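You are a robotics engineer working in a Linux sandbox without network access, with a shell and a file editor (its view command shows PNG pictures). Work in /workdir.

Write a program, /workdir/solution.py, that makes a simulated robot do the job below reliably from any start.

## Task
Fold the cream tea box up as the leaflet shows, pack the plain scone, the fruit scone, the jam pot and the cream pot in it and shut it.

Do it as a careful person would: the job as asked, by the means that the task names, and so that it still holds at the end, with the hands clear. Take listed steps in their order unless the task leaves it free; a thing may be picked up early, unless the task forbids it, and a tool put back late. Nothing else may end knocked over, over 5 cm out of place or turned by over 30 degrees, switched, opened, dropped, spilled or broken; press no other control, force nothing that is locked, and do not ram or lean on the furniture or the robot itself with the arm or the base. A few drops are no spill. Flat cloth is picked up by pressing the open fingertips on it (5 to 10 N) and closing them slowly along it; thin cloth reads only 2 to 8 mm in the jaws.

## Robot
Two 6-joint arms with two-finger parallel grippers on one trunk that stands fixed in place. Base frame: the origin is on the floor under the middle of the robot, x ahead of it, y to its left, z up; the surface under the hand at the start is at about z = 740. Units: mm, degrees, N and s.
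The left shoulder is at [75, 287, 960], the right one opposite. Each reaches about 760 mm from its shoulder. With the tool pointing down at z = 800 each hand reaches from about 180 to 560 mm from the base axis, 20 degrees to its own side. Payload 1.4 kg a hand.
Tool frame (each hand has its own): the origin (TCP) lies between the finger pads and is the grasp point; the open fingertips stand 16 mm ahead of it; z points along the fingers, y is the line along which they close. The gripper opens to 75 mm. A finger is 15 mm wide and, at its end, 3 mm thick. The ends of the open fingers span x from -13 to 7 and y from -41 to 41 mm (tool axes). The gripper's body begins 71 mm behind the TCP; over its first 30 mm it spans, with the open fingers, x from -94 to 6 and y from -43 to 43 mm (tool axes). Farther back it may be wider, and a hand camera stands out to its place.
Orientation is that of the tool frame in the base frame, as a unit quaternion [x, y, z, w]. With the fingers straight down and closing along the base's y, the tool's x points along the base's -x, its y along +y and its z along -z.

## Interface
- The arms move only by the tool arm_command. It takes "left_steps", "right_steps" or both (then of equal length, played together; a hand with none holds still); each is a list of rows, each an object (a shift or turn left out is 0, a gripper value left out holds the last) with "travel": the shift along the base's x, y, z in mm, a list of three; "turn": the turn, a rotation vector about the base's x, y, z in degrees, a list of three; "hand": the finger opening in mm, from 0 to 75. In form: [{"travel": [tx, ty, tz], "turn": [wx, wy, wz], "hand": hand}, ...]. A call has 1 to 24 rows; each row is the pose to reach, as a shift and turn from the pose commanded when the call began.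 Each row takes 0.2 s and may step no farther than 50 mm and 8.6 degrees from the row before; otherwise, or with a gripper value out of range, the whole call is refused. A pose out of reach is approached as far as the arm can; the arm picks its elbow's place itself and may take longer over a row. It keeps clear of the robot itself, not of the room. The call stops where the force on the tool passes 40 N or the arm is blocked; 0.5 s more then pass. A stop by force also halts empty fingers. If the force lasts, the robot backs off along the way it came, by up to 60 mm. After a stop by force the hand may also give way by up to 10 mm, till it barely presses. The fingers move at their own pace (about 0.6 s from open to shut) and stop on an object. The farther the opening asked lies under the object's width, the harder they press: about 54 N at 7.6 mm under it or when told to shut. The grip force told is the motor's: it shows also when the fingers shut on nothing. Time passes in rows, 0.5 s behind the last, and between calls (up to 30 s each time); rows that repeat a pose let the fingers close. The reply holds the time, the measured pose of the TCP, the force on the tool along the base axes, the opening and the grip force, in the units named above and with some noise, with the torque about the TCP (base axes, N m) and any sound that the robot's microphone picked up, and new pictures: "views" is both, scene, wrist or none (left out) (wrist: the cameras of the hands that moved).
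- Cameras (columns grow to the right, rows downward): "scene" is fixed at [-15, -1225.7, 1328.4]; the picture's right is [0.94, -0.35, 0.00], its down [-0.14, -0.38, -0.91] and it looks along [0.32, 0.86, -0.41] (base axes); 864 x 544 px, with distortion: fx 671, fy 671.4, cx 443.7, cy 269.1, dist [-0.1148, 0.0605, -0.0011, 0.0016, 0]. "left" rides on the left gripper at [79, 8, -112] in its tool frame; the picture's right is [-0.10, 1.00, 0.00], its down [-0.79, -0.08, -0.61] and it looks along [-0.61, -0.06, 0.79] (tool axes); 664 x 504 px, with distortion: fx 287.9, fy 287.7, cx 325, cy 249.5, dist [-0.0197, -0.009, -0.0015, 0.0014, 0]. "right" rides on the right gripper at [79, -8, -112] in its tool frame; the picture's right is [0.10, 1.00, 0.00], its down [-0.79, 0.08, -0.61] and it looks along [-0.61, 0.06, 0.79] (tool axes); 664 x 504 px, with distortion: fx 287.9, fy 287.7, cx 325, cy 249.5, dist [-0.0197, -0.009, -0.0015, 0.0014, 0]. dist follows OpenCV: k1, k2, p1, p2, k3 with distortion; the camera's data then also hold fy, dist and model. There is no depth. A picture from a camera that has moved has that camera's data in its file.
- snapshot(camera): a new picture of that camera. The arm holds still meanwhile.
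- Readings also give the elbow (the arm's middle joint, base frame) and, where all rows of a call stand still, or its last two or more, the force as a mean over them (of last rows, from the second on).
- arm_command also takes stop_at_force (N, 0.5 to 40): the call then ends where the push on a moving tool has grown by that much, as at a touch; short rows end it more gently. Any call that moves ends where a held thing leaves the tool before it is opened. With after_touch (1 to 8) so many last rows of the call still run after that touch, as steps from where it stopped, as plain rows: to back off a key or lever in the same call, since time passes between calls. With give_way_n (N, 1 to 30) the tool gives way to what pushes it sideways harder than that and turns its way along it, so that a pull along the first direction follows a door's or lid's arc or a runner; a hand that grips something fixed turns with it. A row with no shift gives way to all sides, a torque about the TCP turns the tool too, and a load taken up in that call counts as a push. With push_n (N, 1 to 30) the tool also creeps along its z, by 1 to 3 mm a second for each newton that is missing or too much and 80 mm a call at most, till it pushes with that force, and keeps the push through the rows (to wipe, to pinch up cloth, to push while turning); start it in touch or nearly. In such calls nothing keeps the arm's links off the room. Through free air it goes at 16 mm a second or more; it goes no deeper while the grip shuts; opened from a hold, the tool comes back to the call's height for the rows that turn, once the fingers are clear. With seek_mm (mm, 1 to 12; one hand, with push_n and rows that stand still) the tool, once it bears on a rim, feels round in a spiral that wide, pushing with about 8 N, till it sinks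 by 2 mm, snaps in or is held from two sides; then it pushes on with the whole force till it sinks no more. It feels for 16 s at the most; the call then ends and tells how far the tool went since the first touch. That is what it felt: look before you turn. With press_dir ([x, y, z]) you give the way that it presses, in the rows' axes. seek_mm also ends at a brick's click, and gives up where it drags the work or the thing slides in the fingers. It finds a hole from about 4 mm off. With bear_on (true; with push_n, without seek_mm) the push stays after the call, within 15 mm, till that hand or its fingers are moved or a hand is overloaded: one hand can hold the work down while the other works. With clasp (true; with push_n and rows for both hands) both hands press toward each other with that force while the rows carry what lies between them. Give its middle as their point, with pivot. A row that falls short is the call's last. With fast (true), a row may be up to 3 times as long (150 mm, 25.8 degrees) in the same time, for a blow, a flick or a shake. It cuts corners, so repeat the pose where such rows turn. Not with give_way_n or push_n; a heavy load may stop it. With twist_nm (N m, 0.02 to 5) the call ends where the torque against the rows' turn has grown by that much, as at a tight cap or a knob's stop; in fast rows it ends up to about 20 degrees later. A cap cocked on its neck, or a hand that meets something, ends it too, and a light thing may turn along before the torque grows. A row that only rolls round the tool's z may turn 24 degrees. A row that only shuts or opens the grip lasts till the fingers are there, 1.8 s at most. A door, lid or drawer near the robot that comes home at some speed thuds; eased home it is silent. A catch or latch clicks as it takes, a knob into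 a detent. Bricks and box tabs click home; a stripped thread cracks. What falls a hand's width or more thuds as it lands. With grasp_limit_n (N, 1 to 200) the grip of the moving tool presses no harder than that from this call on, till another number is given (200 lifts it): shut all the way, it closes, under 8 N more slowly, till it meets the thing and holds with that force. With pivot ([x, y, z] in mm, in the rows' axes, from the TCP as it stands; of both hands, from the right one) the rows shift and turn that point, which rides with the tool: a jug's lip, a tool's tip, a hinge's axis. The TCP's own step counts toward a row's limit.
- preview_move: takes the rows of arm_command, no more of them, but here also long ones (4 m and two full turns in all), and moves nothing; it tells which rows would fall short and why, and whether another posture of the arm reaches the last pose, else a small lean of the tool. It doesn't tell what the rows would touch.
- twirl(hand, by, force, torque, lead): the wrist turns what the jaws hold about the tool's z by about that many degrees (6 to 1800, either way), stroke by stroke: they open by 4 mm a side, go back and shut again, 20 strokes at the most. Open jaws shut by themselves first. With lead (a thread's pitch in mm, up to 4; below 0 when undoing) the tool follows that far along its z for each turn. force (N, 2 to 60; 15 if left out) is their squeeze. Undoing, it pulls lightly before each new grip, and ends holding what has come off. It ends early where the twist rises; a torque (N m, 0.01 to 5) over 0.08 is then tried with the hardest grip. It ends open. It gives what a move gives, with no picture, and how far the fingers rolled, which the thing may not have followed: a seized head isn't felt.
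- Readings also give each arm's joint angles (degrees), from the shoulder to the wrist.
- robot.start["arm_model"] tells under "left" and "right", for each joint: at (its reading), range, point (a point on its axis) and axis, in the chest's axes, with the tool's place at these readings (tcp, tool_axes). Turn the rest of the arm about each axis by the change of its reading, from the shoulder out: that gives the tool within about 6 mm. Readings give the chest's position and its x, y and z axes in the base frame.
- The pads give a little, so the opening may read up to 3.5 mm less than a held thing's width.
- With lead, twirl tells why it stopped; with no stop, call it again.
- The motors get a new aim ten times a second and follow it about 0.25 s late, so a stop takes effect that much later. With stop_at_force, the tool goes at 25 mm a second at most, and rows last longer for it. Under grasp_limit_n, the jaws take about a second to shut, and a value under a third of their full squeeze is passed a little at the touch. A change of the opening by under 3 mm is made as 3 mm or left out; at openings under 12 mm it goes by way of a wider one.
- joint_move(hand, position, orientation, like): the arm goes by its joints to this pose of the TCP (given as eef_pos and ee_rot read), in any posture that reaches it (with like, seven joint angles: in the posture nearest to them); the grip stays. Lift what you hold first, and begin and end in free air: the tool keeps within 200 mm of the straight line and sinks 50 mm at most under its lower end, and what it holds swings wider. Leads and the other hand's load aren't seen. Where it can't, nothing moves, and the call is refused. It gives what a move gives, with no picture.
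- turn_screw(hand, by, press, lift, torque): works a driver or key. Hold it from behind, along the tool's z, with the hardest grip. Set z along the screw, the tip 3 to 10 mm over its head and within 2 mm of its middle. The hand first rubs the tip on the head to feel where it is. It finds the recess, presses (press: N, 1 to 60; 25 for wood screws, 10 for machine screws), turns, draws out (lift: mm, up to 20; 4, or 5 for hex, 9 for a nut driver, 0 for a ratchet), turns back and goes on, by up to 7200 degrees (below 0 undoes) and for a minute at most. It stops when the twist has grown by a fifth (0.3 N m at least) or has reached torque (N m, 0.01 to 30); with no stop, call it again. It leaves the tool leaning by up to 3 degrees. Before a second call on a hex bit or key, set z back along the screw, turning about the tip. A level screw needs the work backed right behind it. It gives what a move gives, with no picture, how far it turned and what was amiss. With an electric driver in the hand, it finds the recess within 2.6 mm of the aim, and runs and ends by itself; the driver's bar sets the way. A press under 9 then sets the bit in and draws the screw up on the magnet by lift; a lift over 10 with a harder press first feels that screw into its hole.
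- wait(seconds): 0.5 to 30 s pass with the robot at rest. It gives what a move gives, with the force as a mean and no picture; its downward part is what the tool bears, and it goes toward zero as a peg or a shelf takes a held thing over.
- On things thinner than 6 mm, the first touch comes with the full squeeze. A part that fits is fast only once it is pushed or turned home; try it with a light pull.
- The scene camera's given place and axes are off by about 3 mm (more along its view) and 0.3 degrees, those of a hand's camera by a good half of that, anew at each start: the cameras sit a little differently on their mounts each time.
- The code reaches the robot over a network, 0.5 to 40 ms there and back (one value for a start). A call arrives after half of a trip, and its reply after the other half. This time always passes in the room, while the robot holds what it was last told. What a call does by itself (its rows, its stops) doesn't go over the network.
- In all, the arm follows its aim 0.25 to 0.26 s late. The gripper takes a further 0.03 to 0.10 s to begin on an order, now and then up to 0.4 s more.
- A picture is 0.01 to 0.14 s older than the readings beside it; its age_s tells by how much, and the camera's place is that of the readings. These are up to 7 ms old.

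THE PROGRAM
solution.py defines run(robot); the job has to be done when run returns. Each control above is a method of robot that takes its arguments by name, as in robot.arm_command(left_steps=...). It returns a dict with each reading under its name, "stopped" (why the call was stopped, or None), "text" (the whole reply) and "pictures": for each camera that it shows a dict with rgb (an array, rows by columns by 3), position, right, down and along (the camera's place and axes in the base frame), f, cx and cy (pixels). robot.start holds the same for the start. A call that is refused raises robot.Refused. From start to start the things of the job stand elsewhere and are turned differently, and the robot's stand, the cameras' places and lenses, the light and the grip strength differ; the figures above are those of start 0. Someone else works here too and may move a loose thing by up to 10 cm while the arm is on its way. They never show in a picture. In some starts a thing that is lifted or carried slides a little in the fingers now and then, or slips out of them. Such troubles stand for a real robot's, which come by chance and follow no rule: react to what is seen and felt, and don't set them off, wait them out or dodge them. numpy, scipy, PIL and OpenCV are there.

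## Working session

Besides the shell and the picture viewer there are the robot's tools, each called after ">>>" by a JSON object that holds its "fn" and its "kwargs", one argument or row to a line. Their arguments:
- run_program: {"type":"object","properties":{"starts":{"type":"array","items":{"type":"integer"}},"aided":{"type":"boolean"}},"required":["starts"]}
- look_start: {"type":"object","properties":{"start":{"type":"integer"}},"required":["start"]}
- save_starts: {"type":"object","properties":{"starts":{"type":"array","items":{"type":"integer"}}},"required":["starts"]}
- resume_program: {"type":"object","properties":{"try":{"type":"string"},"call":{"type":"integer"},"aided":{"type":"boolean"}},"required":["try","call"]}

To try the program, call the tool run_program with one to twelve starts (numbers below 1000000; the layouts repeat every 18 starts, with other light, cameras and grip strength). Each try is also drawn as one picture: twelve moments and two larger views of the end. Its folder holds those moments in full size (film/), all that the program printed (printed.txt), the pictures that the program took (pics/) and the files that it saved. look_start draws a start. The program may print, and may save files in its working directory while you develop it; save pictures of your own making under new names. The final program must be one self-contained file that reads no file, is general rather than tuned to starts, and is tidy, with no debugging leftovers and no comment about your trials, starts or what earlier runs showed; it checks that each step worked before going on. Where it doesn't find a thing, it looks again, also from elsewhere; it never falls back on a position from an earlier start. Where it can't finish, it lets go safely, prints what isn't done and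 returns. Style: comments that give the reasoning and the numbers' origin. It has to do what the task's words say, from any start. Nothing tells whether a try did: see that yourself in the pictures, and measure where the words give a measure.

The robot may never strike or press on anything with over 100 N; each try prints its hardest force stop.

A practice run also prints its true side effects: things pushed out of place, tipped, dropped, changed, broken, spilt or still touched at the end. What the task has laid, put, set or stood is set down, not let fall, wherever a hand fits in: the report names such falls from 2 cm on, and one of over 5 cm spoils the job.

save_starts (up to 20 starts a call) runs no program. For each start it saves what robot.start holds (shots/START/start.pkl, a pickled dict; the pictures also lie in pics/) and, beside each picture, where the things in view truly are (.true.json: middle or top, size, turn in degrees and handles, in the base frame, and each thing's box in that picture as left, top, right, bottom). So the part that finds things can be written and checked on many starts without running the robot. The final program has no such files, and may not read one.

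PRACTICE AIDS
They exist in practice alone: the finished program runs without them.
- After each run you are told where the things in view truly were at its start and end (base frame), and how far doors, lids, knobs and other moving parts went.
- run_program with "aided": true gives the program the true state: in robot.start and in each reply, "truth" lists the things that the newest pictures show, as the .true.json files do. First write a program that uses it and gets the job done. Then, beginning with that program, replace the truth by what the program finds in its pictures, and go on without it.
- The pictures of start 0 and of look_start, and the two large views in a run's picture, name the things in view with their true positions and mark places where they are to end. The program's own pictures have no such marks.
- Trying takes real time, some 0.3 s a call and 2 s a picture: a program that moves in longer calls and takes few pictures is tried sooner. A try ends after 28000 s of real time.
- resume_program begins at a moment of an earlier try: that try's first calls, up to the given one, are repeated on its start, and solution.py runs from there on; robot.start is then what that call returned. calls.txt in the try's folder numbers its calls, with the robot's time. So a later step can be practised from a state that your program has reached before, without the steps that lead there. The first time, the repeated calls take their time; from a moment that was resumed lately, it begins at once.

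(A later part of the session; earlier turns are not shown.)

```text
truly, at the end (base frame, mm): cream tea box inside top [386.0, 43.0, 743.0], turned 175.0 degrees; cream tea box lid middle [385.0, 38.0, 781.0], turned to 95.0 degrees (shut 90.0, open 0.0); cream tea box right lid wing middle [306.0, 46.0, 765.0], turned to 90.2 degrees (shut 90.0, open 0.0); cream tea box right side middle [302.0, 52.0, 763.0], turned to 89.6 degrees (shut 90.0, open 0.0); cream tea box wall top middle [393.0, 131.0, 785.0], turned to 88.0 degrees (shut 90.0, open 0.0); cream tea box inner wall middle [393.0, 127.0, 764.0], turned to 91.0 degrees (shut 90.0, open 0.0); cream tea box lid flap middle [392.0, 122.0, 761.0], turned to 84.5 degrees (shut 90.0, open 0.0); cream tea box front wall middle [393.0, 134.0, 763.0], turned to 89.3 degrees (shut 90.0, open 0.0); cream tea box right back ear middle [319.0, -36.0, 763.0], turned to 89.3 degrees (shut 90.0, open 0.0); cream tea box back wall middle [379.0, -45.0, 763.0], turned to 87.2 degrees (shut 90.0, open 0.0); cream tea box left lid wing middle [465.0, 34.0, 765.0], turned to 90.6 degrees (shut 90.0, open 0.0); cream tea box left side middle [470.0, 38.0, 763.0], turned to 89.6 degrees (shut 90.0, open 0.0); scone tray middle [488.0, 329.0, 745.0], turned -113.0 degrees; preserves tray middle [422.0, -475.0, 745.0], turned 110.0 degrees; box leaflet middle [702.0, -88.0, 873.0], turned -92.0 degrees
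truly, parts that move: cream tea box right front ear turns from 90 (shut) to 0 (open) degrees: -0 at the start, -27.9 to 141.7 on the way, 89.5 at the end; cream tea box right side turns from 90 (shut) to 0 (open) degrees: 0 at the start, -0.1 to 146.6 on the way, 89.6 at the end; cream tea box front wall turns from 90 (shut) to 0 (open) degrees: -0 at the start, -0.1 to 90.3 on the way, 89.3 at the end; cream tea box right lid wing turns from 90 (shut) to 0 (open) degrees: 0 at the start, 0 to 151.7 on the way, 90.2 at the end; cream tea box wall top turns from 90 (shut) to 0 (open) degrees: 0 at the start, -0.3 to 97.6 on the way, 88 at the end; cream tea box right back ear turns from 90 (shut) to 0 (open) degrees: 0 at the start, -27.9 to 148.9 on the way, 89.3 at the end; cream tea box inner wall turns from 90 (shut) to 0 (open) degrees: 0 at the start, 0 to 111.7 on the way, 91 at the end; cream tea box lid turns from 90 (shut) to 0 (open) degrees: 0 at the start, -1.3 to 95 on the way, 95 at the end
The box is folded, packed and shut.

start 325: the program ran to its end; ended at 826 s after 462 calls; force stops 0; side effects: none; picture: runs/148_start325/film.png
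truly, at the start (base frame, mm): cream tea box middle [393.0, 63.0, 741.0], turned 176.0 degrees; plain scone middle [462.0, 432.0, 760.0], turned 13.0 degrees; cream tea box inside top [393.0, 61.0, 743.0], turned 176.0 degrees; fruit scone middle [375.0, 412.0, 760.0], turned 53.0 degrees; jam pot middle [516.0, -422.0, 760.0], turned 15.0 degrees; cream pot middle [492.0, -335.0, 759.0], turned 15.0 degrees; cream tea box right side middle [288.0, 71.0, 741.0], turned to 0.0 degrees (shut 90.0, open 0.0); cream tea box right front ear middle [296.0, 183.0, 741.0], turned to -0.0 degrees (shut 90.0, open 0.0); cream tea box front wall middle [401.0, 173.0, 741.0], turned to -0.0 degrees (shut 90.0, open 0.0); cream tea box wall top middle [403.0, 198.0, 741.0], turned to 0.0 degrees (shut 90.0, open 0.0); cream tea box inner wall middle [405.0, 223.0, 741.0], turned to 0.0 degrees (shut 90.0, open 0.0); cream tea box right back ear middle [280.0, -39.0, 741.0], turned to 0.0 degrees (shut 90.0, open 0.0); cream tea box back wall middle [385.0, -48.0, 741.0], turned to -0.0 degrees (shut 90.0, open 0.0); preserves tray middle [504.0, -378.0, 745.0], turned 15.0 degrees; cream tea box left side middle [499.0, 55.0, 741.0], turned to 0.0 degrees (shut 90.0, open 0.0); cream tea box left front ear middle [507.0, 168.0, 741.0], turned to -0.0 degrees (shut 90.0, open 0.0)
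truly, at the end (base frame, mm): cream tea box middle [374.0, 44.0, 741.0], turned 178.0 degrees; cream tea box inside top [374.0, 42.0, 743.0], turned 178.0 degrees; cream tea box wall top middle [377.0, 130.0, 785.0], turned to 88.9 degrees (shut 90.0, open 0.0); cream tea box right side middle [290.0, 47.0, 763.0], turned to 89.6 degrees (shut 90.0, open 0.0); cream tea box right lid wing middle [294.0, 42.0, 765.0], turned to 90.0 degrees (shut 90.0, open 0.0); cream tea box lid middle [374.0, 37.0, 781.0], turned to 95.0 degrees (shut 90.0, open 0.0); cream tea box inner wall middle [377.0, 126.0, 763.0], turned to 90.1 degrees (shut 90.0, open 0.0); cream tea box front wall middle [377.0, 133.0, 763.0], turned to 89.3 degrees (shut 90.0, open 0.0); cream tea box lid flap middle [377.0, 122.0, 761.0], turned to 84.5 degrees (shut 90.0, open 0.0); cream tea box right back ear middle [311.0, -40.0, 763.0], turned to 89.3 degrees (shut 90.0, open 0.0); cream tea box back wall middle [370.0, -46.0, 763.0], turned to 87.2 degrees (shut 90.0, open 0.0); cream tea box left side middle [458.0, 41.0, 763.0], turned to 89.6 degrees (shut 90.0, open 0.0); preserves tray middle [504.0, -378.0, 745.0], turned 15.0 degrees; scone tray middle [419.0, 422.0, 745.0], turned 103.0 degrees; box leaflet middle [714.0, 51.0, 873.0], turned -80.0 degrees
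truly, parts that move: cream tea box right side turns from 90 (shut) to 0 (open) degrees: 0 at the start, -0.1 to 146.6 on the way, 89.6 at the end; cream tea box right front ear turns from 90 (shut) to 0 (open) degrees: -0 at the start, -28.2 to 141.9 on the way, 89.5 at the end; cream tea box front wall turns from 90 (shut) to 0 (open) degrees: -0 at the start, -0.1 to 90.3 on the way, 89.3 at the end; cream tea box wall top turns from 90 (shut) to 0 (open) degrees: 0 at the start, 0 to 97.6 on the way, 88.9 at the end; cream tea box inner wall turns from 90 (shut) to 0 (open) degrees: 0 at the start, 0 to 110.7 on the way, 90.1 at the end; cream tea box right back ear turns from 90 (shut) to 0 (open) degrees: 0 at the start, -28.2 to 146.8 on the way, 89.3 at the end; cream tea box back wall turns from 90 (shut) to 0 (open) degrees: -0 at the start, -0 to 90.7 on the way, 87.2 at the end; cream tea box left side turns from 90 (shut) to 0 (open) degrees: 0 at the start, 0 to 146.6 on the way, 89.6 at the end
The box is folded, packed and shut.

start 326: the program ran to its end; ended at 895 s after 514 calls; force stops 0; side effects: none; picture: runs/148_start326/film.png
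truly, at the start (base frame, mm): cream tea box middle [458.0, 111.0, 741.0], turned 142.0 degrees; plain scone middle [541.0, 491.0, 760.0], turned 151.0 degrees; cream tea box inside top [457.0, 109.0, 743.0], turned 142.0 degrees; fruit scone middle [620.0, 447.0, 760.0], turned -169.0 degrees; jam pot middle [561.0, -283.0, 760.0], turned 177.0 degrees; cream pot middle [555.0, -373.0, 759.0], turned 177.0 degrees; cream tea box right side middle [374.0, 175.0, 741.0], turned to 0.0 degrees (shut 90.0, open 0.0); cream tea box right front ear middle [443.0, 264.0, 741.0], turned to 0.0 degrees (shut 90.0, open 0.0); cream tea box right back ear middle [307.0, 88.0, 741.0], turned to 0.0 degrees (shut 90.0, open 0.0); cream tea box front wall middle [525.0, 198.0, 741.0], turned to -0.0 degrees (shut 90.0, open 0.0); cream tea box wall top middle [541.0, 218.0, 741.0], turned to -0.0 degrees (shut 90.0, open 0.0); cream tea box back wall middle [390.0, 23.0, 741.0], turned to -0.0 degrees (shut 90.0, open 0.0); cream tea box inner wall middle [556.0, 237.0, 741.0], turned to 0.0 degrees (shut 90.0, open 0.0); cream tea box right lid wing middle [247.0, -4.0, 741.0], turned to 0.0 degrees (shut 90.0, open 0.0); cream tea box lid flap middle [263.0, -140.0, 741.0], turned to 0.0 degrees (shut 90.0, open 0.0); cream tea box left side middle [541.0, 46.0, 741.0], turned to 0.0 degrees (shut 90.0, open 0.0)
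truly, at the end (base frame, mm): cream tea box inside top [388.0, 44.0, 743.0], turned 175.0 degrees; cream tea box wall top middle [395.0, 131.0, 785.0], turned to 88.9 degrees (shut 90.0, open 0.0); cream tea box right side middle [304.0, 53.0, 763.0], turned to 89.9 degrees (shut 90.0, open 0.0); cream tea box right lid wing middle [308.0, 47.0, 765.0], turned to 90.1 degrees (shut 90.0, open 0.0); cream tea box lid middle [387.0, 39.0, 781.0], turned to 95.0 degrees (shut 90.0, open 0.0); cream tea box inner wall middle [395.0, 128.0, 763.0], turned to 90.2 degrees (shut 90.0, open 0.0); cream tea box front wall middle [395.0, 135.0, 763.0], turned to 89.3 degrees (shut 90.0, open 0.0); cream tea box lid flap middle [394.0, 123.0, 761.0], turned to 84.5 degrees (shut 90.0, open 0.0); cream tea box right back ear middle [321.0, -35.0, 763.0], turned to 89.3 degrees (shut 90.0, open 0.0); cream tea box back wall middle [380.0, -44.0, 763.0], turned to 87.2 degrees (shut 90.0, open 0.0); cream tea box left side middle [472.0, 39.0, 763.0], turned to 89.6 degrees (shut 90.0, open 0.0); preserves tray middle [558.0, -328.0, 745.0], turned 177.0 degrees
truly, parts that move: cream tea box right side turns from 90 (shut) to 0 (open) degrees: 0 at the start, -2.1 to 147.7 on the way, 89.9 at the end; cream tea box right front ear turns from 90 (shut) to 0 (open) degrees: 0 at the start, -33.2 to 142.6 on the way, 89.5 at the end; cream tea box right back ear turns from 90 (shut) to 0 (open) degrees: 0 at the start, -33.2 to 148.4 on the way, 89.3 at the end; cream tea box front wall turns from 90 (shut) to 0 (open) degrees: -0 at the start, -0.1 to 90 on the way, 89.3 at the end; cream tea box wall top turns from 90 (shut) to 0 (open) degrees: -0 at the start, -0 to 97.6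 on the way, 88.9 at the end; cream tea box back wall turns from 90 (shut) to 0 (open) degrees: -0 at the start, -1.7 to 90.8 on the way, 87.2 at the end; cream tea box inner wall turns from 90 (shut) to 0 (open) degrees: 0 at the start, 0 to 110 on the way, 90.2 at the end; cream tea box right lid wing turns from 90 (shut) to 0 (open) degrees: 0 at the start, 0 to 151.7 on the way, 90.1 at the end
The box is folded, packed and shut.

start 327: the program ran to its end; ended at 843 s after 472 calls; force stops 0; side effects: none; picture: runs/148_start327/film.png
truly, at the start (base frame, mm): cream tea box middle [344.0, 128.0, 741.0], turned 178.0 degrees; plain scone middle [429.0, 401.0, 760.0], turned -161.0 degrees; cream tea box inside top [344.0, 126.0, 743.0], turned 178.0 degrees; fruit scone middle [514.0, 430.0, 760.0], turned -121.0 degrees; jam pot middle [391.0, -420.0, 760.0], turned -23.0 degrees; cream pot middle [426.0, -337.0, 759.0], turned -23.0 degrees; cream tea box right lid wing middle [239.0, -87.0, 741.0], turned to 0.0 degrees (shut 90.0, open 0.0); cream tea box front wall middle [349.0, 239.0, 741.0], turned to -0.0 degrees (shut 90.0, open 0.0); cream tea box wall top middle [350.0, 264.0, 741.0], turned to 0.0 degrees (shut 90.0, open 0.0); cream tea box lid middle [335.0, -88.0, 741.0], turned to 0.0 degrees (shut 90.0, open 0.0); cream tea box inner wall middle [351.0, 288.0, 741.0], turned to 0.0 degrees (shut 90.0, open 0.0); cream tea box right front ear middle [243.0, 245.0, 741.0], turned to -0.0 degrees (shut 90.0, open 0.0); cream tea box right back ear middle [234.0, 22.0, 741.0], turned to 0.0 degrees (shut 90.0, open 0.0); cream tea box lid flap middle [331.0, -189.0, 741.0], turned to 0.0 degrees (shut 90.0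, open 0.0); cream tea box back wall middle [339.0, 17.0, 741.0], turned to -0.0 degrees (shut 90.0, open 0.0); cream tea box right side middle [238.0, 133.0, 741.0], turned to 0.0 degrees (shut 90.0, open 0.0)
truly, at the end (base frame, mm): cream tea box inside top [389.0, 50.0, 743.0], turned 175.0 degrees; cream tea box wall top middle [396.0, 138.0, 785.0], turned to 88.4 degrees (shut 90.0, open 0.0); cream tea box right side middle [305.0, 59.0, 763.0], turned to 89.6 degrees (shut 90.0, open 0.0); cream tea box right lid wing middle [309.0, 54.0, 765.0], turned to 89.7 degrees (shut 90.0, open 0.0); cream tea box lid middle [388.0, 45.0, 781.0], turned to 95.0 degrees (shut 90.0, open 0.0); cream tea box inner wall middle [396.0, 134.0, 764.0], turned to 90.7 degrees (shut 90.0, open 0.0); cream tea box front wall middle [396.0, 141.0, 763.0], turned to 89.3 degrees (shut 90.0, open 0.0); cream tea box lid flap middle [395.0, 129.0, 761.0], turned to 84.5 degrees (shut 90.0, open 0.0); cream tea box right back ear middle [322.0, -29.0, 763.0], turned to 89.3 degrees (shut 90.0, open 0.0); cream tea box back wall middle [381.0, -38.0, 763.0], turned to 87.2 degrees (shut 90.0, open 0.0); cream tea box left side middle [473.0, 45.0, 763.0], turned to 89.6 degrees (shut 90.0, open 0.0); preserves tray middle [408.0, -378.0, 745.0], turned -23.0 degrees; box leaflet middle [664.0, 45.0, 873.0], turned -85.0 degrees; scone tray middle [472.0, 416.0, 745.0], turned -71.0 degrees
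truly, parts that move: cream tea box right lid wing turns from 90 (shut) to 0 (open) degrees: 0 at the start, 0 to 151.1 on the way, 89.7 at the end; cream tea box front wall turns from 90 (shut) to 0 (open) degrees: -0 at the start, -0 to 90 on the way, 89.3 at the end; cream tea box wall top turns from 90 (shut) to 0 (open) degrees: 0 at the start, 0 to 97.8 on the way, 88.4 at the end; cream tea box lid turns from 90 (shut) to 0 (open) degrees: 0 at the start, -1.5 to 95.1 on the way, 95 at the end; cream tea box inner wall turns from 90 (shut) to 0 (open) degrees: 0 at the start, 0 to 109.6 on the way, 90.7 at the end; cream tea box right front ear turns from 90 (shut) to 0 (open) degrees: -0 at the start, -27.8 to 141.3 on the way, 89.5 at the end; cream tea box right back ear turns from 90 (shut) to 0 (open) degrees: 0 at the start, -27.8 to 147.7 on the way, 89.3 at the end; cream tea box lid flap turns from 90 (shut) to 0 (open) degrees: 0 at the start, -3.3 to 124.1 on the way, 84.5 at the end
The box is folded, packed and shut.

start 328: the program ran to its end; ended at 874 s after 500 calls; force stops 0; side effects: none; picture: runs/148_start328/film.png
truly, at the start (base frame, mm): cream tea box middle [501.0, -10.0, 741.0], turned 169.0 degrees; plain scone middle [432.0, 343.0, 760.0], turned 156.0 degrees; cream tea box inside top [501.0, -12.0, 743.0], turned 169.0 degrees; fruit scone middle [514.0, 307.0, 760.0], turned -164.0 degrees; jam pot middle [502.0, -493.0, 760.0], turned -45.0 degrees; cream pot middle [565.0, -429.0, 759.0], turned -45.0 degrees; cream tea box right side middle [398.0, 9.0, 741.0], turned to 0.0 degrees (shut 90.0, open 0.0); cream tea box right front ear middle [419.0, 120.0, 741.0], turned to -0.0 degrees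 (shut 90.0, open 0.0); cream tea box right back ear middle [377.0, -99.0, 741.0], turned to 0.0 degrees (shut 90.0, open 0.0); cream tea box front wall middle [522.0, 98.0, 741.0], turned to -0.0 degrees (shut 90.0, open 0.0); cream tea box wall top middle [527.0, 123.0, 741.0], turned to 0.0 degrees (shut 90.0, open 0.0); cream tea box inner wall middle [531.0, 147.0, 741.0], turned to 0.0 degrees (shut 90.0, open 0.0); preserves tray middle [533.0, -461.0, 745.0], turned -45.0 degrees; cream tea box back wall middle [481.0, -119.0, 741.0], turned to -0.0 degrees (shut 90.0, open 0.0); cream tea box lid flap middle [442.0, -322.0, 741.0], turned to 0.0 degrees (shut 90.0, open 0.0); cream tea box right lid wing middle [366.0, -208.0, 741.0], turned to 0.0 degrees (shut 90.0, open 0.0)
truly, at the end (base frame, mm): cream tea box inside top [383.0, 45.0, 743.0], turned 175.0 degrees; cream tea box lid middle [383.0, 40.0, 781.0], turned to 95.0 degrees (shut 90.0, open 0.0); cream tea box right lid wing middle [304.0, 49.0, 765.0], turned to 89.9 degrees (shut 90.0, open 0.0); cream tea box right side middle [300.0, 54.0, 763.0], turned to 89.6 degrees (shut 90.0, open 0.0); cream tea box wall top middle [391.0, 132.0, 785.0], turned to 89.2 degrees (shut 90.0, open 0.0); cream tea box inner wall middle [390.0, 129.0, 763.0], turned to 89.8 degrees (shut 90.0, open 0.0); cream tea box lid flap middle [390.0, 124.0, 761.0], turned to 84.5 degrees (shut 90.0, open 0.0); cream tea box front wall middle [391.0, 136.0, 763.0], turned to 89.3 degrees (shut 90.0, open 0.0); cream tea box right back ear middle [317.0, -34.0, 763.0], turned to 89.3 degrees (shut 90.0, open 0.0); cream tea box back wall middle [376.0, -43.0, 763.0], turned to 87.2 degrees (shut 90.0, open 0.0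); cream tea box left lid wing middle [462.0, 35.0, 765.0], turned to 89.8 degrees (shut 90.0, open 0.0); cream tea box left side middle [467.0, 40.0, 763.0], turned to 89.6 degrees (shut 90.0, open 0.0); scone tray middle [473.0, 325.0, 745.0], turned -114.0 degrees; preserves tray middle [533.0, -461.0, 745.0], turned -45.0 degrees; box leaflet middle [774.0, 7.0, 873.0], turned -103.0 degrees
truly, parts that move: cream tea box right side turns from 90 (shut) to 0 (open) degrees: 0 at the start, -1.2 to 148.2 on the way, 89.6 at the end; cream tea box right front ear turns from 90 (shut) to 0 (open) degrees: -0 at the start, -35.4 to 141.7 on the way, 89.5 at the end; cream tea box right back ear turns from 90 (shut) to 0 (open) degrees: 0 at the start, -35.4 to 148 on the way, 89.3 at the end; cream tea box front wall turns from 90 (shut) to 0 (open) degrees: -0 at the start, -0.1 to 90.1 on the way, 89.3 at the end; cream tea box wall top turns from 90 (shut) to 0 (open) degrees: 0 at the start, -0.3 to 97.6 on the way, 89.2 at the end; cream tea box inner wall turns from 90 (shut) to 0 (open) degrees: 0 at the start, 0 to 109.2 on the way, 89.8 at the end; cream tea box back wall turns from 90 (shut) to 0 (open) degrees: -0 at the start, -1.6 to 90.8 on the way, 87.2 at the end; cream tea box lid flap turns from 90 (shut) to 0 (open) degrees: 0 at the start, -2.1 to 124.3 on the way, 84.5 at the end
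The box is folded, packed and shut.

start 329: the program ran to its end; ended at 840 s after 483 calls; force stops 0; side effects: none; picture: runs/148_start329/film.png
truly, at the start (base frame, mm): cream tea box middle [485.0, -126.0, 741.0], turned -176.0 degrees; plain scone middle [474.0, 262.0, 760.0], turned 147.0 degrees; cream tea box inside top [485.0, -128.0, 743.0], turned -176.0 degrees; fruit scone middle [550.0, 213.0, 760.0], turned -173.0 degrees; jam pot middle [330.0, -477.0, 760.0], turned -113.0 degrees; cream pot middle [413.0, -512.0, 759.0], turned -113.0 degrees; cream tea box right back ear middle [387.0, -242.0, 741.0], turned to 0.0 degrees (shut 90.0, open 0.0); cream tea box right lid wing middle [403.0, -351.0, 741.0], turned to 0.0 degrees (shut 90.0, open 0.0); cream tea box back wall middle [492.0, -237.0, 741.0], turned to -0.0 degrees (shut 90.0, open 0.0); cream tea box lid middle [498.0, -342.0, 741.0], turned to 0.0 degrees (shut 90.0, open 0.0); cream tea box right side middle [379.0, -133.0, 741.0], turned to 0.0 degrees (shut 90.0, open 0.0); preserves tray middle [372.0, -494.0, 745.0], turned -113.0 degrees; cream tea box lid flap middle [505.0, -443.0, 741.0], turned to 0.0 degrees (shut 90.0, open 0.0); cream tea box left lid wing middle [594.0, -339.0, 741.0], turned to 0.0 degrees (shut 90.0, open 0.0); cream tea box left back ear middle [597.0, -229.0, 741.0], turned to 0.0 degrees (shut 90.0, open 0.0); scone tray middle [512.0, 237.0, 745.0], turned -123.0 degrees
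truly, at the end (base frame, mm): cream tea box inside top [385.0, 51.0, 743.0], turned 174.0 degrees; cream tea box lid middle [384.0, 45.0, 781.0], turned to 95.0 degrees (shut 90.0, open 0.0); cream tea box right lid wing middle [305.0, 56.0, 765.0], turned to 89.8 degrees (shut 90.0, open 0.0); cream tea box right side middle [301.0, 61.0, 763.0], turned to 89.6 degrees (shut 90.0, open 0.0); cream tea box wall top middle [394.0, 138.0, 785.0], turned to 88.2 degrees (shut 90.0, open 0.0); cream tea box inner wall middle [394.0, 134.0, 764.0], turned to 90.8 degrees (shut 90.0, open 0.0); cream tea box lid flap middle [393.0, 130.0, 761.0], turned to 84.5 degrees (shut 90.0, open 0.0); cream tea box front wall middle [394.0, 141.0, 763.0], turned to 89.3 degrees (shut 90.0, open 0.0); cream tea box right back ear middle [316.0, -27.0, 763.0], turned to 89.3 degrees (shut 90.0, open 0.0); cream tea box back wall middle [375.0, -37.0, 763.0], turned to 87.2 degrees (shut 90.0, open 0.0); cream tea box left lid wing middle [463.0, 39.0, 765.0], turned to 90.5 degrees (shut 90.0, open 0.0); cream tea box left side middle [469.0, 44.0, 763.0], turned to 89.6 degrees (shut 90.0, open 0.0); scone tray middle [512.0, 237.0, 745.0], turned -123.0 degrees; preserves tray middle [372.0, -494.0, 745.0], turned -113.0 degrees; box leaflet middle [705.0, -105.0, 873.0], turned -86.0 degrees
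truly, parts that move: cream tea box right back ear turns from 90 (shut) to 0 (open) degrees: 0 at the start, -29.8 to 150.2 on the way, 89.3 at the end; cream tea box right lid wing turns from 90 (shut) to 0 (open) degrees: 0 at the start, 0 to 151.1 on the way, 89.8 at the end; cream tea box back wall turns from 90 (shut) to 0 (open) degrees: -0 at the start, -1.6 to 90.8 on the way, 87.2 at the end; cream tea box lid turns from 90 (shut) to 0 (open) degrees: 0 at the start, -1.3 to 95.1 on the way, 95 at the end; cream tea box right side turns from 90 (shut) to 0 (open) degrees: 0 at the start, -0.1 to 147 on the way, 89.6 at the end; cream tea box lid flap turns from 90 (shut) to 0 (open) degrees: 0 at the start, -2.2 to 123.2 on the way, 84.5 at the end; cream tea box left lid wing turns from 90 (shut) to 0 (open) degrees: 0 at the start, 0 to 152.5 on the way, 90.5 at the end; cream tea box left back ear turns from 90 (shut) to 0 (open) degrees: 0 at the start, -29.2 to 158.8 on the way, 89.3 at the end
The box is folded, packed and shut.

start 330: the program ran to its end; ended at 892 s after 517 calls; force stops 0; side effects: none; picture: runs/148_start330/film.png
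truly, at the start (base frame, mm): cream tea box middle [392.0, 103.0, 741.0], turned 157.0 degrees; plain scone middle [342.0, 360.0, 760.0], turned -109.0 degrees; cream tea box inside top [391.0, 101.0, 743.0], turned 157.0 degrees; fruit scone middle [372.0, 445.0, 760.0], turned -69.0 degrees; jam pot middle [427.0, -396.0, 760.0], turned -71.0 degrees; cream pot middle [512.0, -366.0, 759.0], turned -71.0 degrees; cream tea box right side middle [295.0, 145.0, 741.0], turned to 0.0 degrees (shut 90.0, open 0.0); cream tea box right front ear middle [340.0, 248.0, 741.0], turned to -0.0 degrees (shut 90.0, open 0.0); cream tea box right back ear middle [251.0, 44.0, 741.0], turned to 0.0 degrees (shut 90.0, open 0.0); cream tea box front wall middle [436.0, 204.0, 741.0], turned to -0.0 degrees (shut 90.0, open 0.0); cream tea box back wall middle [348.0, 1.0, 741.0], turned to -0.0 degrees (shut 90.0, open 0.0); preserves tray middle [469.0, -381.0, 745.0], turned -71.0 degrees; cream tea box wall top middle [446.0, 227.0, 741.0], turned to -0.0 degrees (shut 90.0, open 0.0); cream tea box inner wall middle [456.0, 250.0, 741.0], turned to 0.0 degrees (shut 90.0, open 0.0); cream tea box left side middle [489.0, 61.0, 741.0], turned to 0.0 degrees (shut 90.0, open 0.0); cream tea box lid flap middle [265.0, -188.0, 741.0], turned to 0.0 degrees (shut 90.0, open 0.0)
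truly, at the end (base frame, mm): cream tea box inside top [387.0, 48.0, 743.0], turned 175.0 degrees; cream tea box wall top middle [394.0, 135.0, 785.0], turned to 88.7 degrees (shut 90.0, open 0.0); cream tea box right side middle [303.0, 57.0, 763.0], turned to 89.7 degrees (shut 90.0, open 0.0); cream tea box right lid wing middle [307.0, 52.0, 765.0], turned to 90.1 degrees (shut 90.0, open 0.0); cream tea box lid middle [386.0, 43.0, 781.0], turned to 95.0 degrees (shut 90.0, open 0.0); cream tea box inner wall middle [394.0, 132.0, 763.0], turned to 90.3 degrees (shut 90.0, open 0.0); cream tea box right back ear middle [320.0, -31.0, 763.0], turned to 89.3 degrees (shut 90.0, open 0.0); cream tea box front wall middle [395.0, 139.0, 763.0], turned to 89.3 degrees (shut 90.0, open 0.0); cream tea box lid flap middle [394.0, 127.0, 761.0], turned to 84.5 degrees (shut 90.0, open 0.0); cream tea box back wall middle [379.0, -40.0, 763.0], turned to 87.2 degrees (shut 90.0, open 0.0); cream tea box left side middle [471.0, 43.0, 763.0], turned to 89.6 degrees (shut 90.0, open 0.0); scone tray middle [357.0, 402.0, 745.0], turned -19.0 degrees; preserves tray middle [469.0, -381.0, 745.0], turned -71.0 degrees; box leaflet middle [724.0, 130.0, 873.0], turned -91.0 degrees
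truly, parts that move: cream tea box right side turns from 90 (shut) to 0 (open) degrees: 0 at the start, 0 to 145.7 on the way, 89.7 at the end; cream tea box right front ear turns from 90 (shut) to 0 (open) degrees: -0 at the start, -27.1 to 140.4 on the way, 89.5 at the end; cream tea box right back ear turns from 90 (shut) to 0 (open) degrees: 0 at the start, -27 to 148 on the way, 89.3 at the end; cream tea box front wall turns from 90 (shut) to 0 (open) degrees: -0 at the start, -0.1 to 90 on the way, 89.3 at the end; cream tea box back wall turns from 90 (shut) to 0 (open) degrees: -0 at the start, -1.6 to 90.8 on the way, 87.2 at the end; cream tea box wall top turns from 90 (shut) to 0 (open) degrees: -0 at the start, -0 to 96.5 on the way, 88.7 at the end; cream tea box inner wall turns from 90 (shut) to 0 (open) degrees: 0 at the start, 0 to 109 on the way, 90.3 at the end; cream tea box left side turns from 90 (shut) to 0 (open) degrees: 0 at the start, 0 to 146 on the way, 89.6 at the end
The box is folded, packed and shut.

start 332: the program ran to its end; ended at 880 s after 500 calls; force stops 0; side effects: none; picture: runs/148_start332/film.png
truly, at the start (base frame, mm): cream tea box middle [409.0, -40.0, 741.0], turned 176.0 degrees; plain scone middle [533.0, 341.0, 760.0], turned 171.0 degrees; cream tea box inside top [409.0, -42.0, 743.0], turned 176.0 degrees; fruit scone middle [622.0, 327.0, 760.0], turned -149.0 degrees; jam pot middle [615.0, -461.0, 760.0], turned 111.0 degrees; cream pot middle [531.0, -493.0, 759.0], turned 111.0 degrees; cream tea box lid flap middle [389.0, -357.0, 741.0], turned to 0.0 degrees (shut 90.0, open 0.0); cream tea box right lid wing middle [299.0, -253.0, 741.0], turned to 0.0 degrees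 (shut 90.0, open 0.0); cream tea box lid middle [395.0, -256.0, 741.0], turned to -0.0 degrees (shut 90.0, open 0.0); scone tray middle [578.0, 334.0, 745.0], turned -99.0 degrees; cream tea box inner wall middle [420.0, 119.0, 741.0], turned to 0.0 degrees (shut 90.0, open 0.0); cream tea box right front ear middle [311.0, 79.0, 741.0], turned to -0.0 degrees (shut 90.0, open 0.0); cream tea box left lid wing middle [491.0, -265.0, 741.0], turned to 0.0 degrees (shut 90.0, open 0.0); preserves tray middle [573.0, -477.0, 745.0], turned 111.0 degrees; cream tea box wall top middle [418.0, 95.0, 741.0], turned to -0.0 degrees (shut 90.0, open 0.0); cream tea box right back ear middle [297.0, -143.0, 741.0], turned to 0.0 degrees (shut 90.0, open 0.0)
truly, at the end (base frame, mm): cream tea box inside top [391.0, 37.0, 743.0], turned 177.0 degrees; cream tea box lid middle [391.0, 31.0, 781.0], turned to 95.0 degrees (shut 90.0, open 0.0); cream tea box right lid wing middle [312.0, 38.0, 765.0], turned to 90.3 degrees (shut 90.0, open 0.0); cream tea box right side middle [308.0, 43.0, 763.0], turned to 89.6 degrees (shut 90.0, open 0.0); cream tea box wall top middle [397.0, 124.0, 785.0], turned to 89.3 degrees (shut 90.0, open 0.0); cream tea box inner wall middle [396.0, 120.0, 763.0], turned to 89.7 degrees (shut 90.0, open 0.0); cream tea box lid flap middle [396.0, 116.0, 761.0], turned to 84.5 degrees (shut 90.0, open 0.0); cream tea box front wall middle [397.0, 128.0, 763.0], turned to 89.3 degrees (shut 90.0, open 0.0); cream tea box right back ear middle [327.0, -44.0, 763.0], turned to 89.3 degrees (shut 90.0, open 0.0); cream tea box back wall middle [386.0, -52.0, 763.0], turned to 87.2 degrees (shut 90.0, open 0.0); cream tea box left lid wing middle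 [471.0, 29.0, 765.0], turned to 90.3 degrees (shut 90.0, open 0.0); cream tea box left side middle [476.0, 33.0, 763.0], turned to 89.6 degrees (shut 90.0, open 0.0); scone tray middle [578.0, 334.0, 745.0], turned -99.0 degrees; preserves tray middle [573.0, -477.0, 745.0], turned 111.0 degrees; box leaflet middle [764.0, -14.0, 873.0], turned -88.0 degrees
truly, parts that move: cream tea box lid flap turns from 90 (shut) to 0 (open) degrees: 0 at the start, -3.4 to 121.7 on the way, 84.5 at the end; cream tea box right lid wing turns from 90 (shut) to 0 (open) degrees: 0 at the start, 0 to 151.6 on the way, 90.3 at the end; cream tea box lid turns from 90 (shut) to 0 (open) degrees: -0 at the start, -1.2 to 95 on the way, 95 at the end; cream tea box inner wall turns from 90 (shut) to 0 (open) degrees: 0 at the start, 0 to 110.3 on the way, 89.7 at the end; cream tea box right front ear turns from 90 (shut) to 0 (open) degrees: -0 at the start, -36.8 to 139.5 on the way, 89.5 at the end; cream tea box left lid wing turns from 90 (shut) to 0 (open) degrees: 0 at the start, 0 to 152.1 on the way, 90.3 at the end; cream tea box wall top turns from 90 (shut) to 0 (open) degrees: -0 at the start, -0.2 to 97.6 on the way, 89.3 at the end; cream tea box right back ear turns from 90 (shut) to 0 (open) degrees: 0 at the start, -36.7 to 149.3 on the way, 89.3 at the end
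The box is folded, packed and shut.

start 333: the program ran to its end; ended at 878 s after 498 calls; force stops 0; side effects: none; picture: runs/148_start333/film.png
truly, at the start (base frame, mm): cream tea box middle [409.0, 116.0, 741.0], turned 175.0 degrees; plain scone middle [465.0, 470.0, 760.0], turned 155.0 degrees; cream tea box inside top [409.0, 114.0, 743.0], turned 175.0 degrees; fruit scone middle [546.0, 432.0, 760.0], turned -165.0 degrees; jam pot middle [369.0, -310.0, 760.0], turned -121.0 degrees; cream pot middle [446.0, -356.0, 759.0], turned -121.0 degrees; cream tea box right lid wing middle [294.0, -94.0, 741.0], turned to 0.0 degrees (shut 90.0, open 0.0); cream tea box lid middle [390.0, -100.0, 741.0], turned to 0.0 degrees (shut 90.0, open 0.0); cream tea box lid flap middle [381.0, -200.0, 741.0], turned to 0.0 degrees (shut 90.0, open 0.0); cream tea box right back ear middle [294.0, 15.0, 741.0], turned to 0.0 degrees (shut 90.0, open 0.0); cream tea box back wall middle [399.0, 5.0, 741.0], turned to -0.0 degrees (shut 90.0, open 0.0); cream tea box left lid wing middle [485.0, -111.0, 741.0], turned to 0.0 degrees (shut 90.0, open 0.0); cream tea box left back ear middle [504.0, -3.0, 741.0], turned to 0.0 degrees (shut 90.0, open 0.0); cream tea box right side middle [304.0, 125.0, 741.0], turned to 0.0 degrees (shut 90.0, open 0.0); preserves tray middle [407.0, -333.0, 745.0], turned -121.0 degrees; cream tea box left side middle [514.0, 106.0, 741.0], turned to 0.0 degrees (shut 90.0, open 0.0)
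truly, at the end (base frame, mm): cream tea box inside top [385.0, 41.0, 743.0], turned 175.0 degrees; cream tea box right side middle [302.0, 49.0, 763.0], turned to 89.6 degrees (shut 90.0, open 0.0); cream tea box right lid wing middle [306.0, 44.0, 765.0], turned to 90.2 degrees (shut 90.0, open 0.0); cream tea box wall top middle [393.0, 128.0, 785.0], turned to 89.1 degrees (shut 90.0, open 0.0); cream tea box lid middle [385.0, 35.0, 781.0], turned to 95.0 degrees (shut 90.0, open 0.0); cream tea box inner wall middle [392.0, 124.0, 763.0], turned to 90.0 degrees (shut 90.0, open 0.0); cream tea box right back ear middle [319.0, -39.0, 763.0], turned to 89.3 degrees (shut 90.0, open 0.0); cream tea box front wall middle [393.0, 131.0, 763.0], turned to 89.3 degrees (shut 90.0, open 0.0); cream tea box lid flap middle [392.0, 120.0, 761.0], turned to 84.5 degrees (shut 90.0, open 0.0); cream tea box back wall middle [378.0, -48.0, 763.0], turned to 87.2 degrees (shut 90.0, open 0.0); cream tea box left side middle [469.0, 35.0, 763.0], turned to 89.6 degrees (shut 90.0, open 0.0); preserves tray middle [407.0, -333.0, 745.0], turned -121.0 degrees
truly, parts that move: cream tea box right lid wing turns from 90 (shut) to 0 (open) degrees: 0 at the start, 0 to 151.8 on the way, 90.2 at the end; cream tea box lid turns from 90 (shut) to 0 (open) degrees: 0 at the start, -1.4 to 95 on the way, 95 at the end; cream tea box lid flap turns from 90 (shut) to 0 (open) degrees: 0 at the start, -3.1 to 123.8 on the way, 84.5 at the end; cream tea box right back ear turns from 90 (shut) to 0 (open) degrees: 0 at the start, -36.9 to 147.9 on the way, 89.3 at the end; cream tea box back wall turns from 90 (shut) to 0 (open) degrees: -0 at the start, -0 to 90.8 on the way, 87.2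 at the end; cream tea box left lid wing turns from 90 (shut) to 0 (open) degrees: 0 at the start, 0 to 152.1 on the way, 90.6 at the end; cream tea box left back ear turns from 90 (shut) to 0 (open) degrees: 0 at the start, -28.3 to 160.8 on the way, 89.4 at the end; cream tea box right side turns from 90 (shut) to 0 (open) degrees: 0 at the start, 0 to 148.6 on the way, 89.6 at the end
The box is folded, packed and shut.

start 334: the program ran to its end; ended at 846 s after 483 calls; force stops 0; side effects: none; picture: runs/148_start334/film.png
truly, at the start (base frame, mm): cream tea box middle [447.0, 31.0, 741.0], turned 159.0 degrees; plain scone middle [517.0, 343.0, 760.0], turned 10.0 degrees; cream tea box inside top [446.0, 30.0, 743.0], turned 159.0 degrees; fruit scone middle [428.0, 327.0, 760.0], turned 50.0 degrees; jam pot middle [393.0, -477.0, 760.0], turned -13.0 degrees; cream pot middle [413.0, -389.0, 759.0], turned -13.0 degrees; cream tea box right lid wing middle [277.0, -138.0, 741.0], turned to 0.0 degrees (shut 90.0, open 0.0); cream tea box right side middle [348.0, 70.0, 741.0], turned to 0.0 degrees (shut 90.0, open 0.0); cream tea box lid middle [368.0, -170.0, 741.0], turned to 0.0 degrees (shut 90.0, open 0.0); cream tea box right back ear middle [308.0, -33.0, 741.0], turned to 0.0 degrees (shut 90.0, open 0.0); cream tea box right front ear middle [390.0, 175.0, 741.0], turned to -0.0 degrees (shut 90.0, open 0.0); cream tea box back wall middle [406.0, -72.0, 741.0], turned to -0.0 degrees (shut 90.0, open 0.0); cream tea box lid flap middle [331.0, -264.0, 741.0], turned to 0.0 degrees (shut 90.0, open 0.0); cream tea box front wall middle [487.0, 134.0, 741.0], turned to -0.0 degrees (shut 90.0, open 0.0); cream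 tea box left lid wing middle [456.0, -208.0, 741.0], turned to 0.0 degrees (shut 90.0, open 0.0); cream tea box wall top middle [496.0, 157.0, 741.0], turned to 0.0 degrees (shut 90.0, open 0.0)
truly, at the end (base frame, mm): cream tea box inside top [387.0, 46.0, 743.0], turned 175.0 degrees; cream tea box wall top middle [394.0, 133.0, 785.0], turned to 88.3 degrees (shut 90.0, open 0.0); cream tea box right side middle [303.0, 54.0, 763.0], turned to 89.6 degrees (shut 90.0, open 0.0); cream tea box right lid wing middle [307.0, 49.0, 765.0], turned to 89.8 degrees (shut 90.0, open 0.0); cream tea box lid middle [386.0, 40.0, 781.0], turned to 95.0 degrees (shut 90.0, open 0.0); cream tea box right back ear middle [320.0, -33.0, 763.0], turned to 89.3 degrees (shut 90.0, open 0.0); cream tea box inner wall middle [394.0, 129.0, 764.0], turned to 90.8 degrees (shut 90.0, open 0.0); cream tea box front wall middle [395.0, 136.0, 763.0], turned to 89.3 degrees (shut 90.0, open 0.0); cream tea box lid flap middle [394.0, 125.0, 761.0], turned to 84.5 degrees (shut 90.0, open 0.0); cream tea box back wall middle [379.0, -42.0, 763.0], turned to 87.2 degrees (shut 90.0, open 0.0); cream tea box left side middle [471.0, 40.0, 763.0], turned to 89.6 degrees (shut 90.0, open 0.0); scone tray middle [472.0, 335.0, 745.0], turned 100.0 degrees; preserves tray middle [403.0, -433.0, 745.0], turned -13.0 degrees; box leaflet middle [700.0, 15.0, 873.0], turned -91.0 degrees
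truly, parts that move: cream tea box right lid wing turns from 90 (shut) to 0 (open) degrees: 0 at the start, 0 to 151.3 on the way, 89.8 at the end; cream tea box right side turns from 90 (shut) to 0 (open) degrees: 0 at the start, -0.1 to 145.7 on the way, 89.6 at the end; cream tea box lid turns from 90 (shut) to 0 (open) degrees: 0 at the start, -1.3 to 95.1 on the way, 95 at the end; cream tea box right back ear turns from 90 (shut) to 0 (open) degrees: 0 at the start, -27.1 to 149.2 on the way, 89.3 at the end; cream tea box right front ear turns from 90 (shut) to 0 (open) degrees: -0 at the start, -27.1 to 142.5 on the way, 89.5 at the end; cream tea box back wall turns from 90 (shut) to 0 (open) degrees: -0 at the start, -0.1 to 90.8 on the way, 87.2 at the end; cream tea box lid flap turns from 90 (shut) to 0 (open) degrees: 0 at the start, -3.9 to 122.8 on the way, 84.5 at the end; cream tea box front wall turns from 90 (shut) to 0 (open) degrees: -0 at the start, -0.2 to 90.5 on the way, 89.3 at the end
The box is folded, packed and shut.
```

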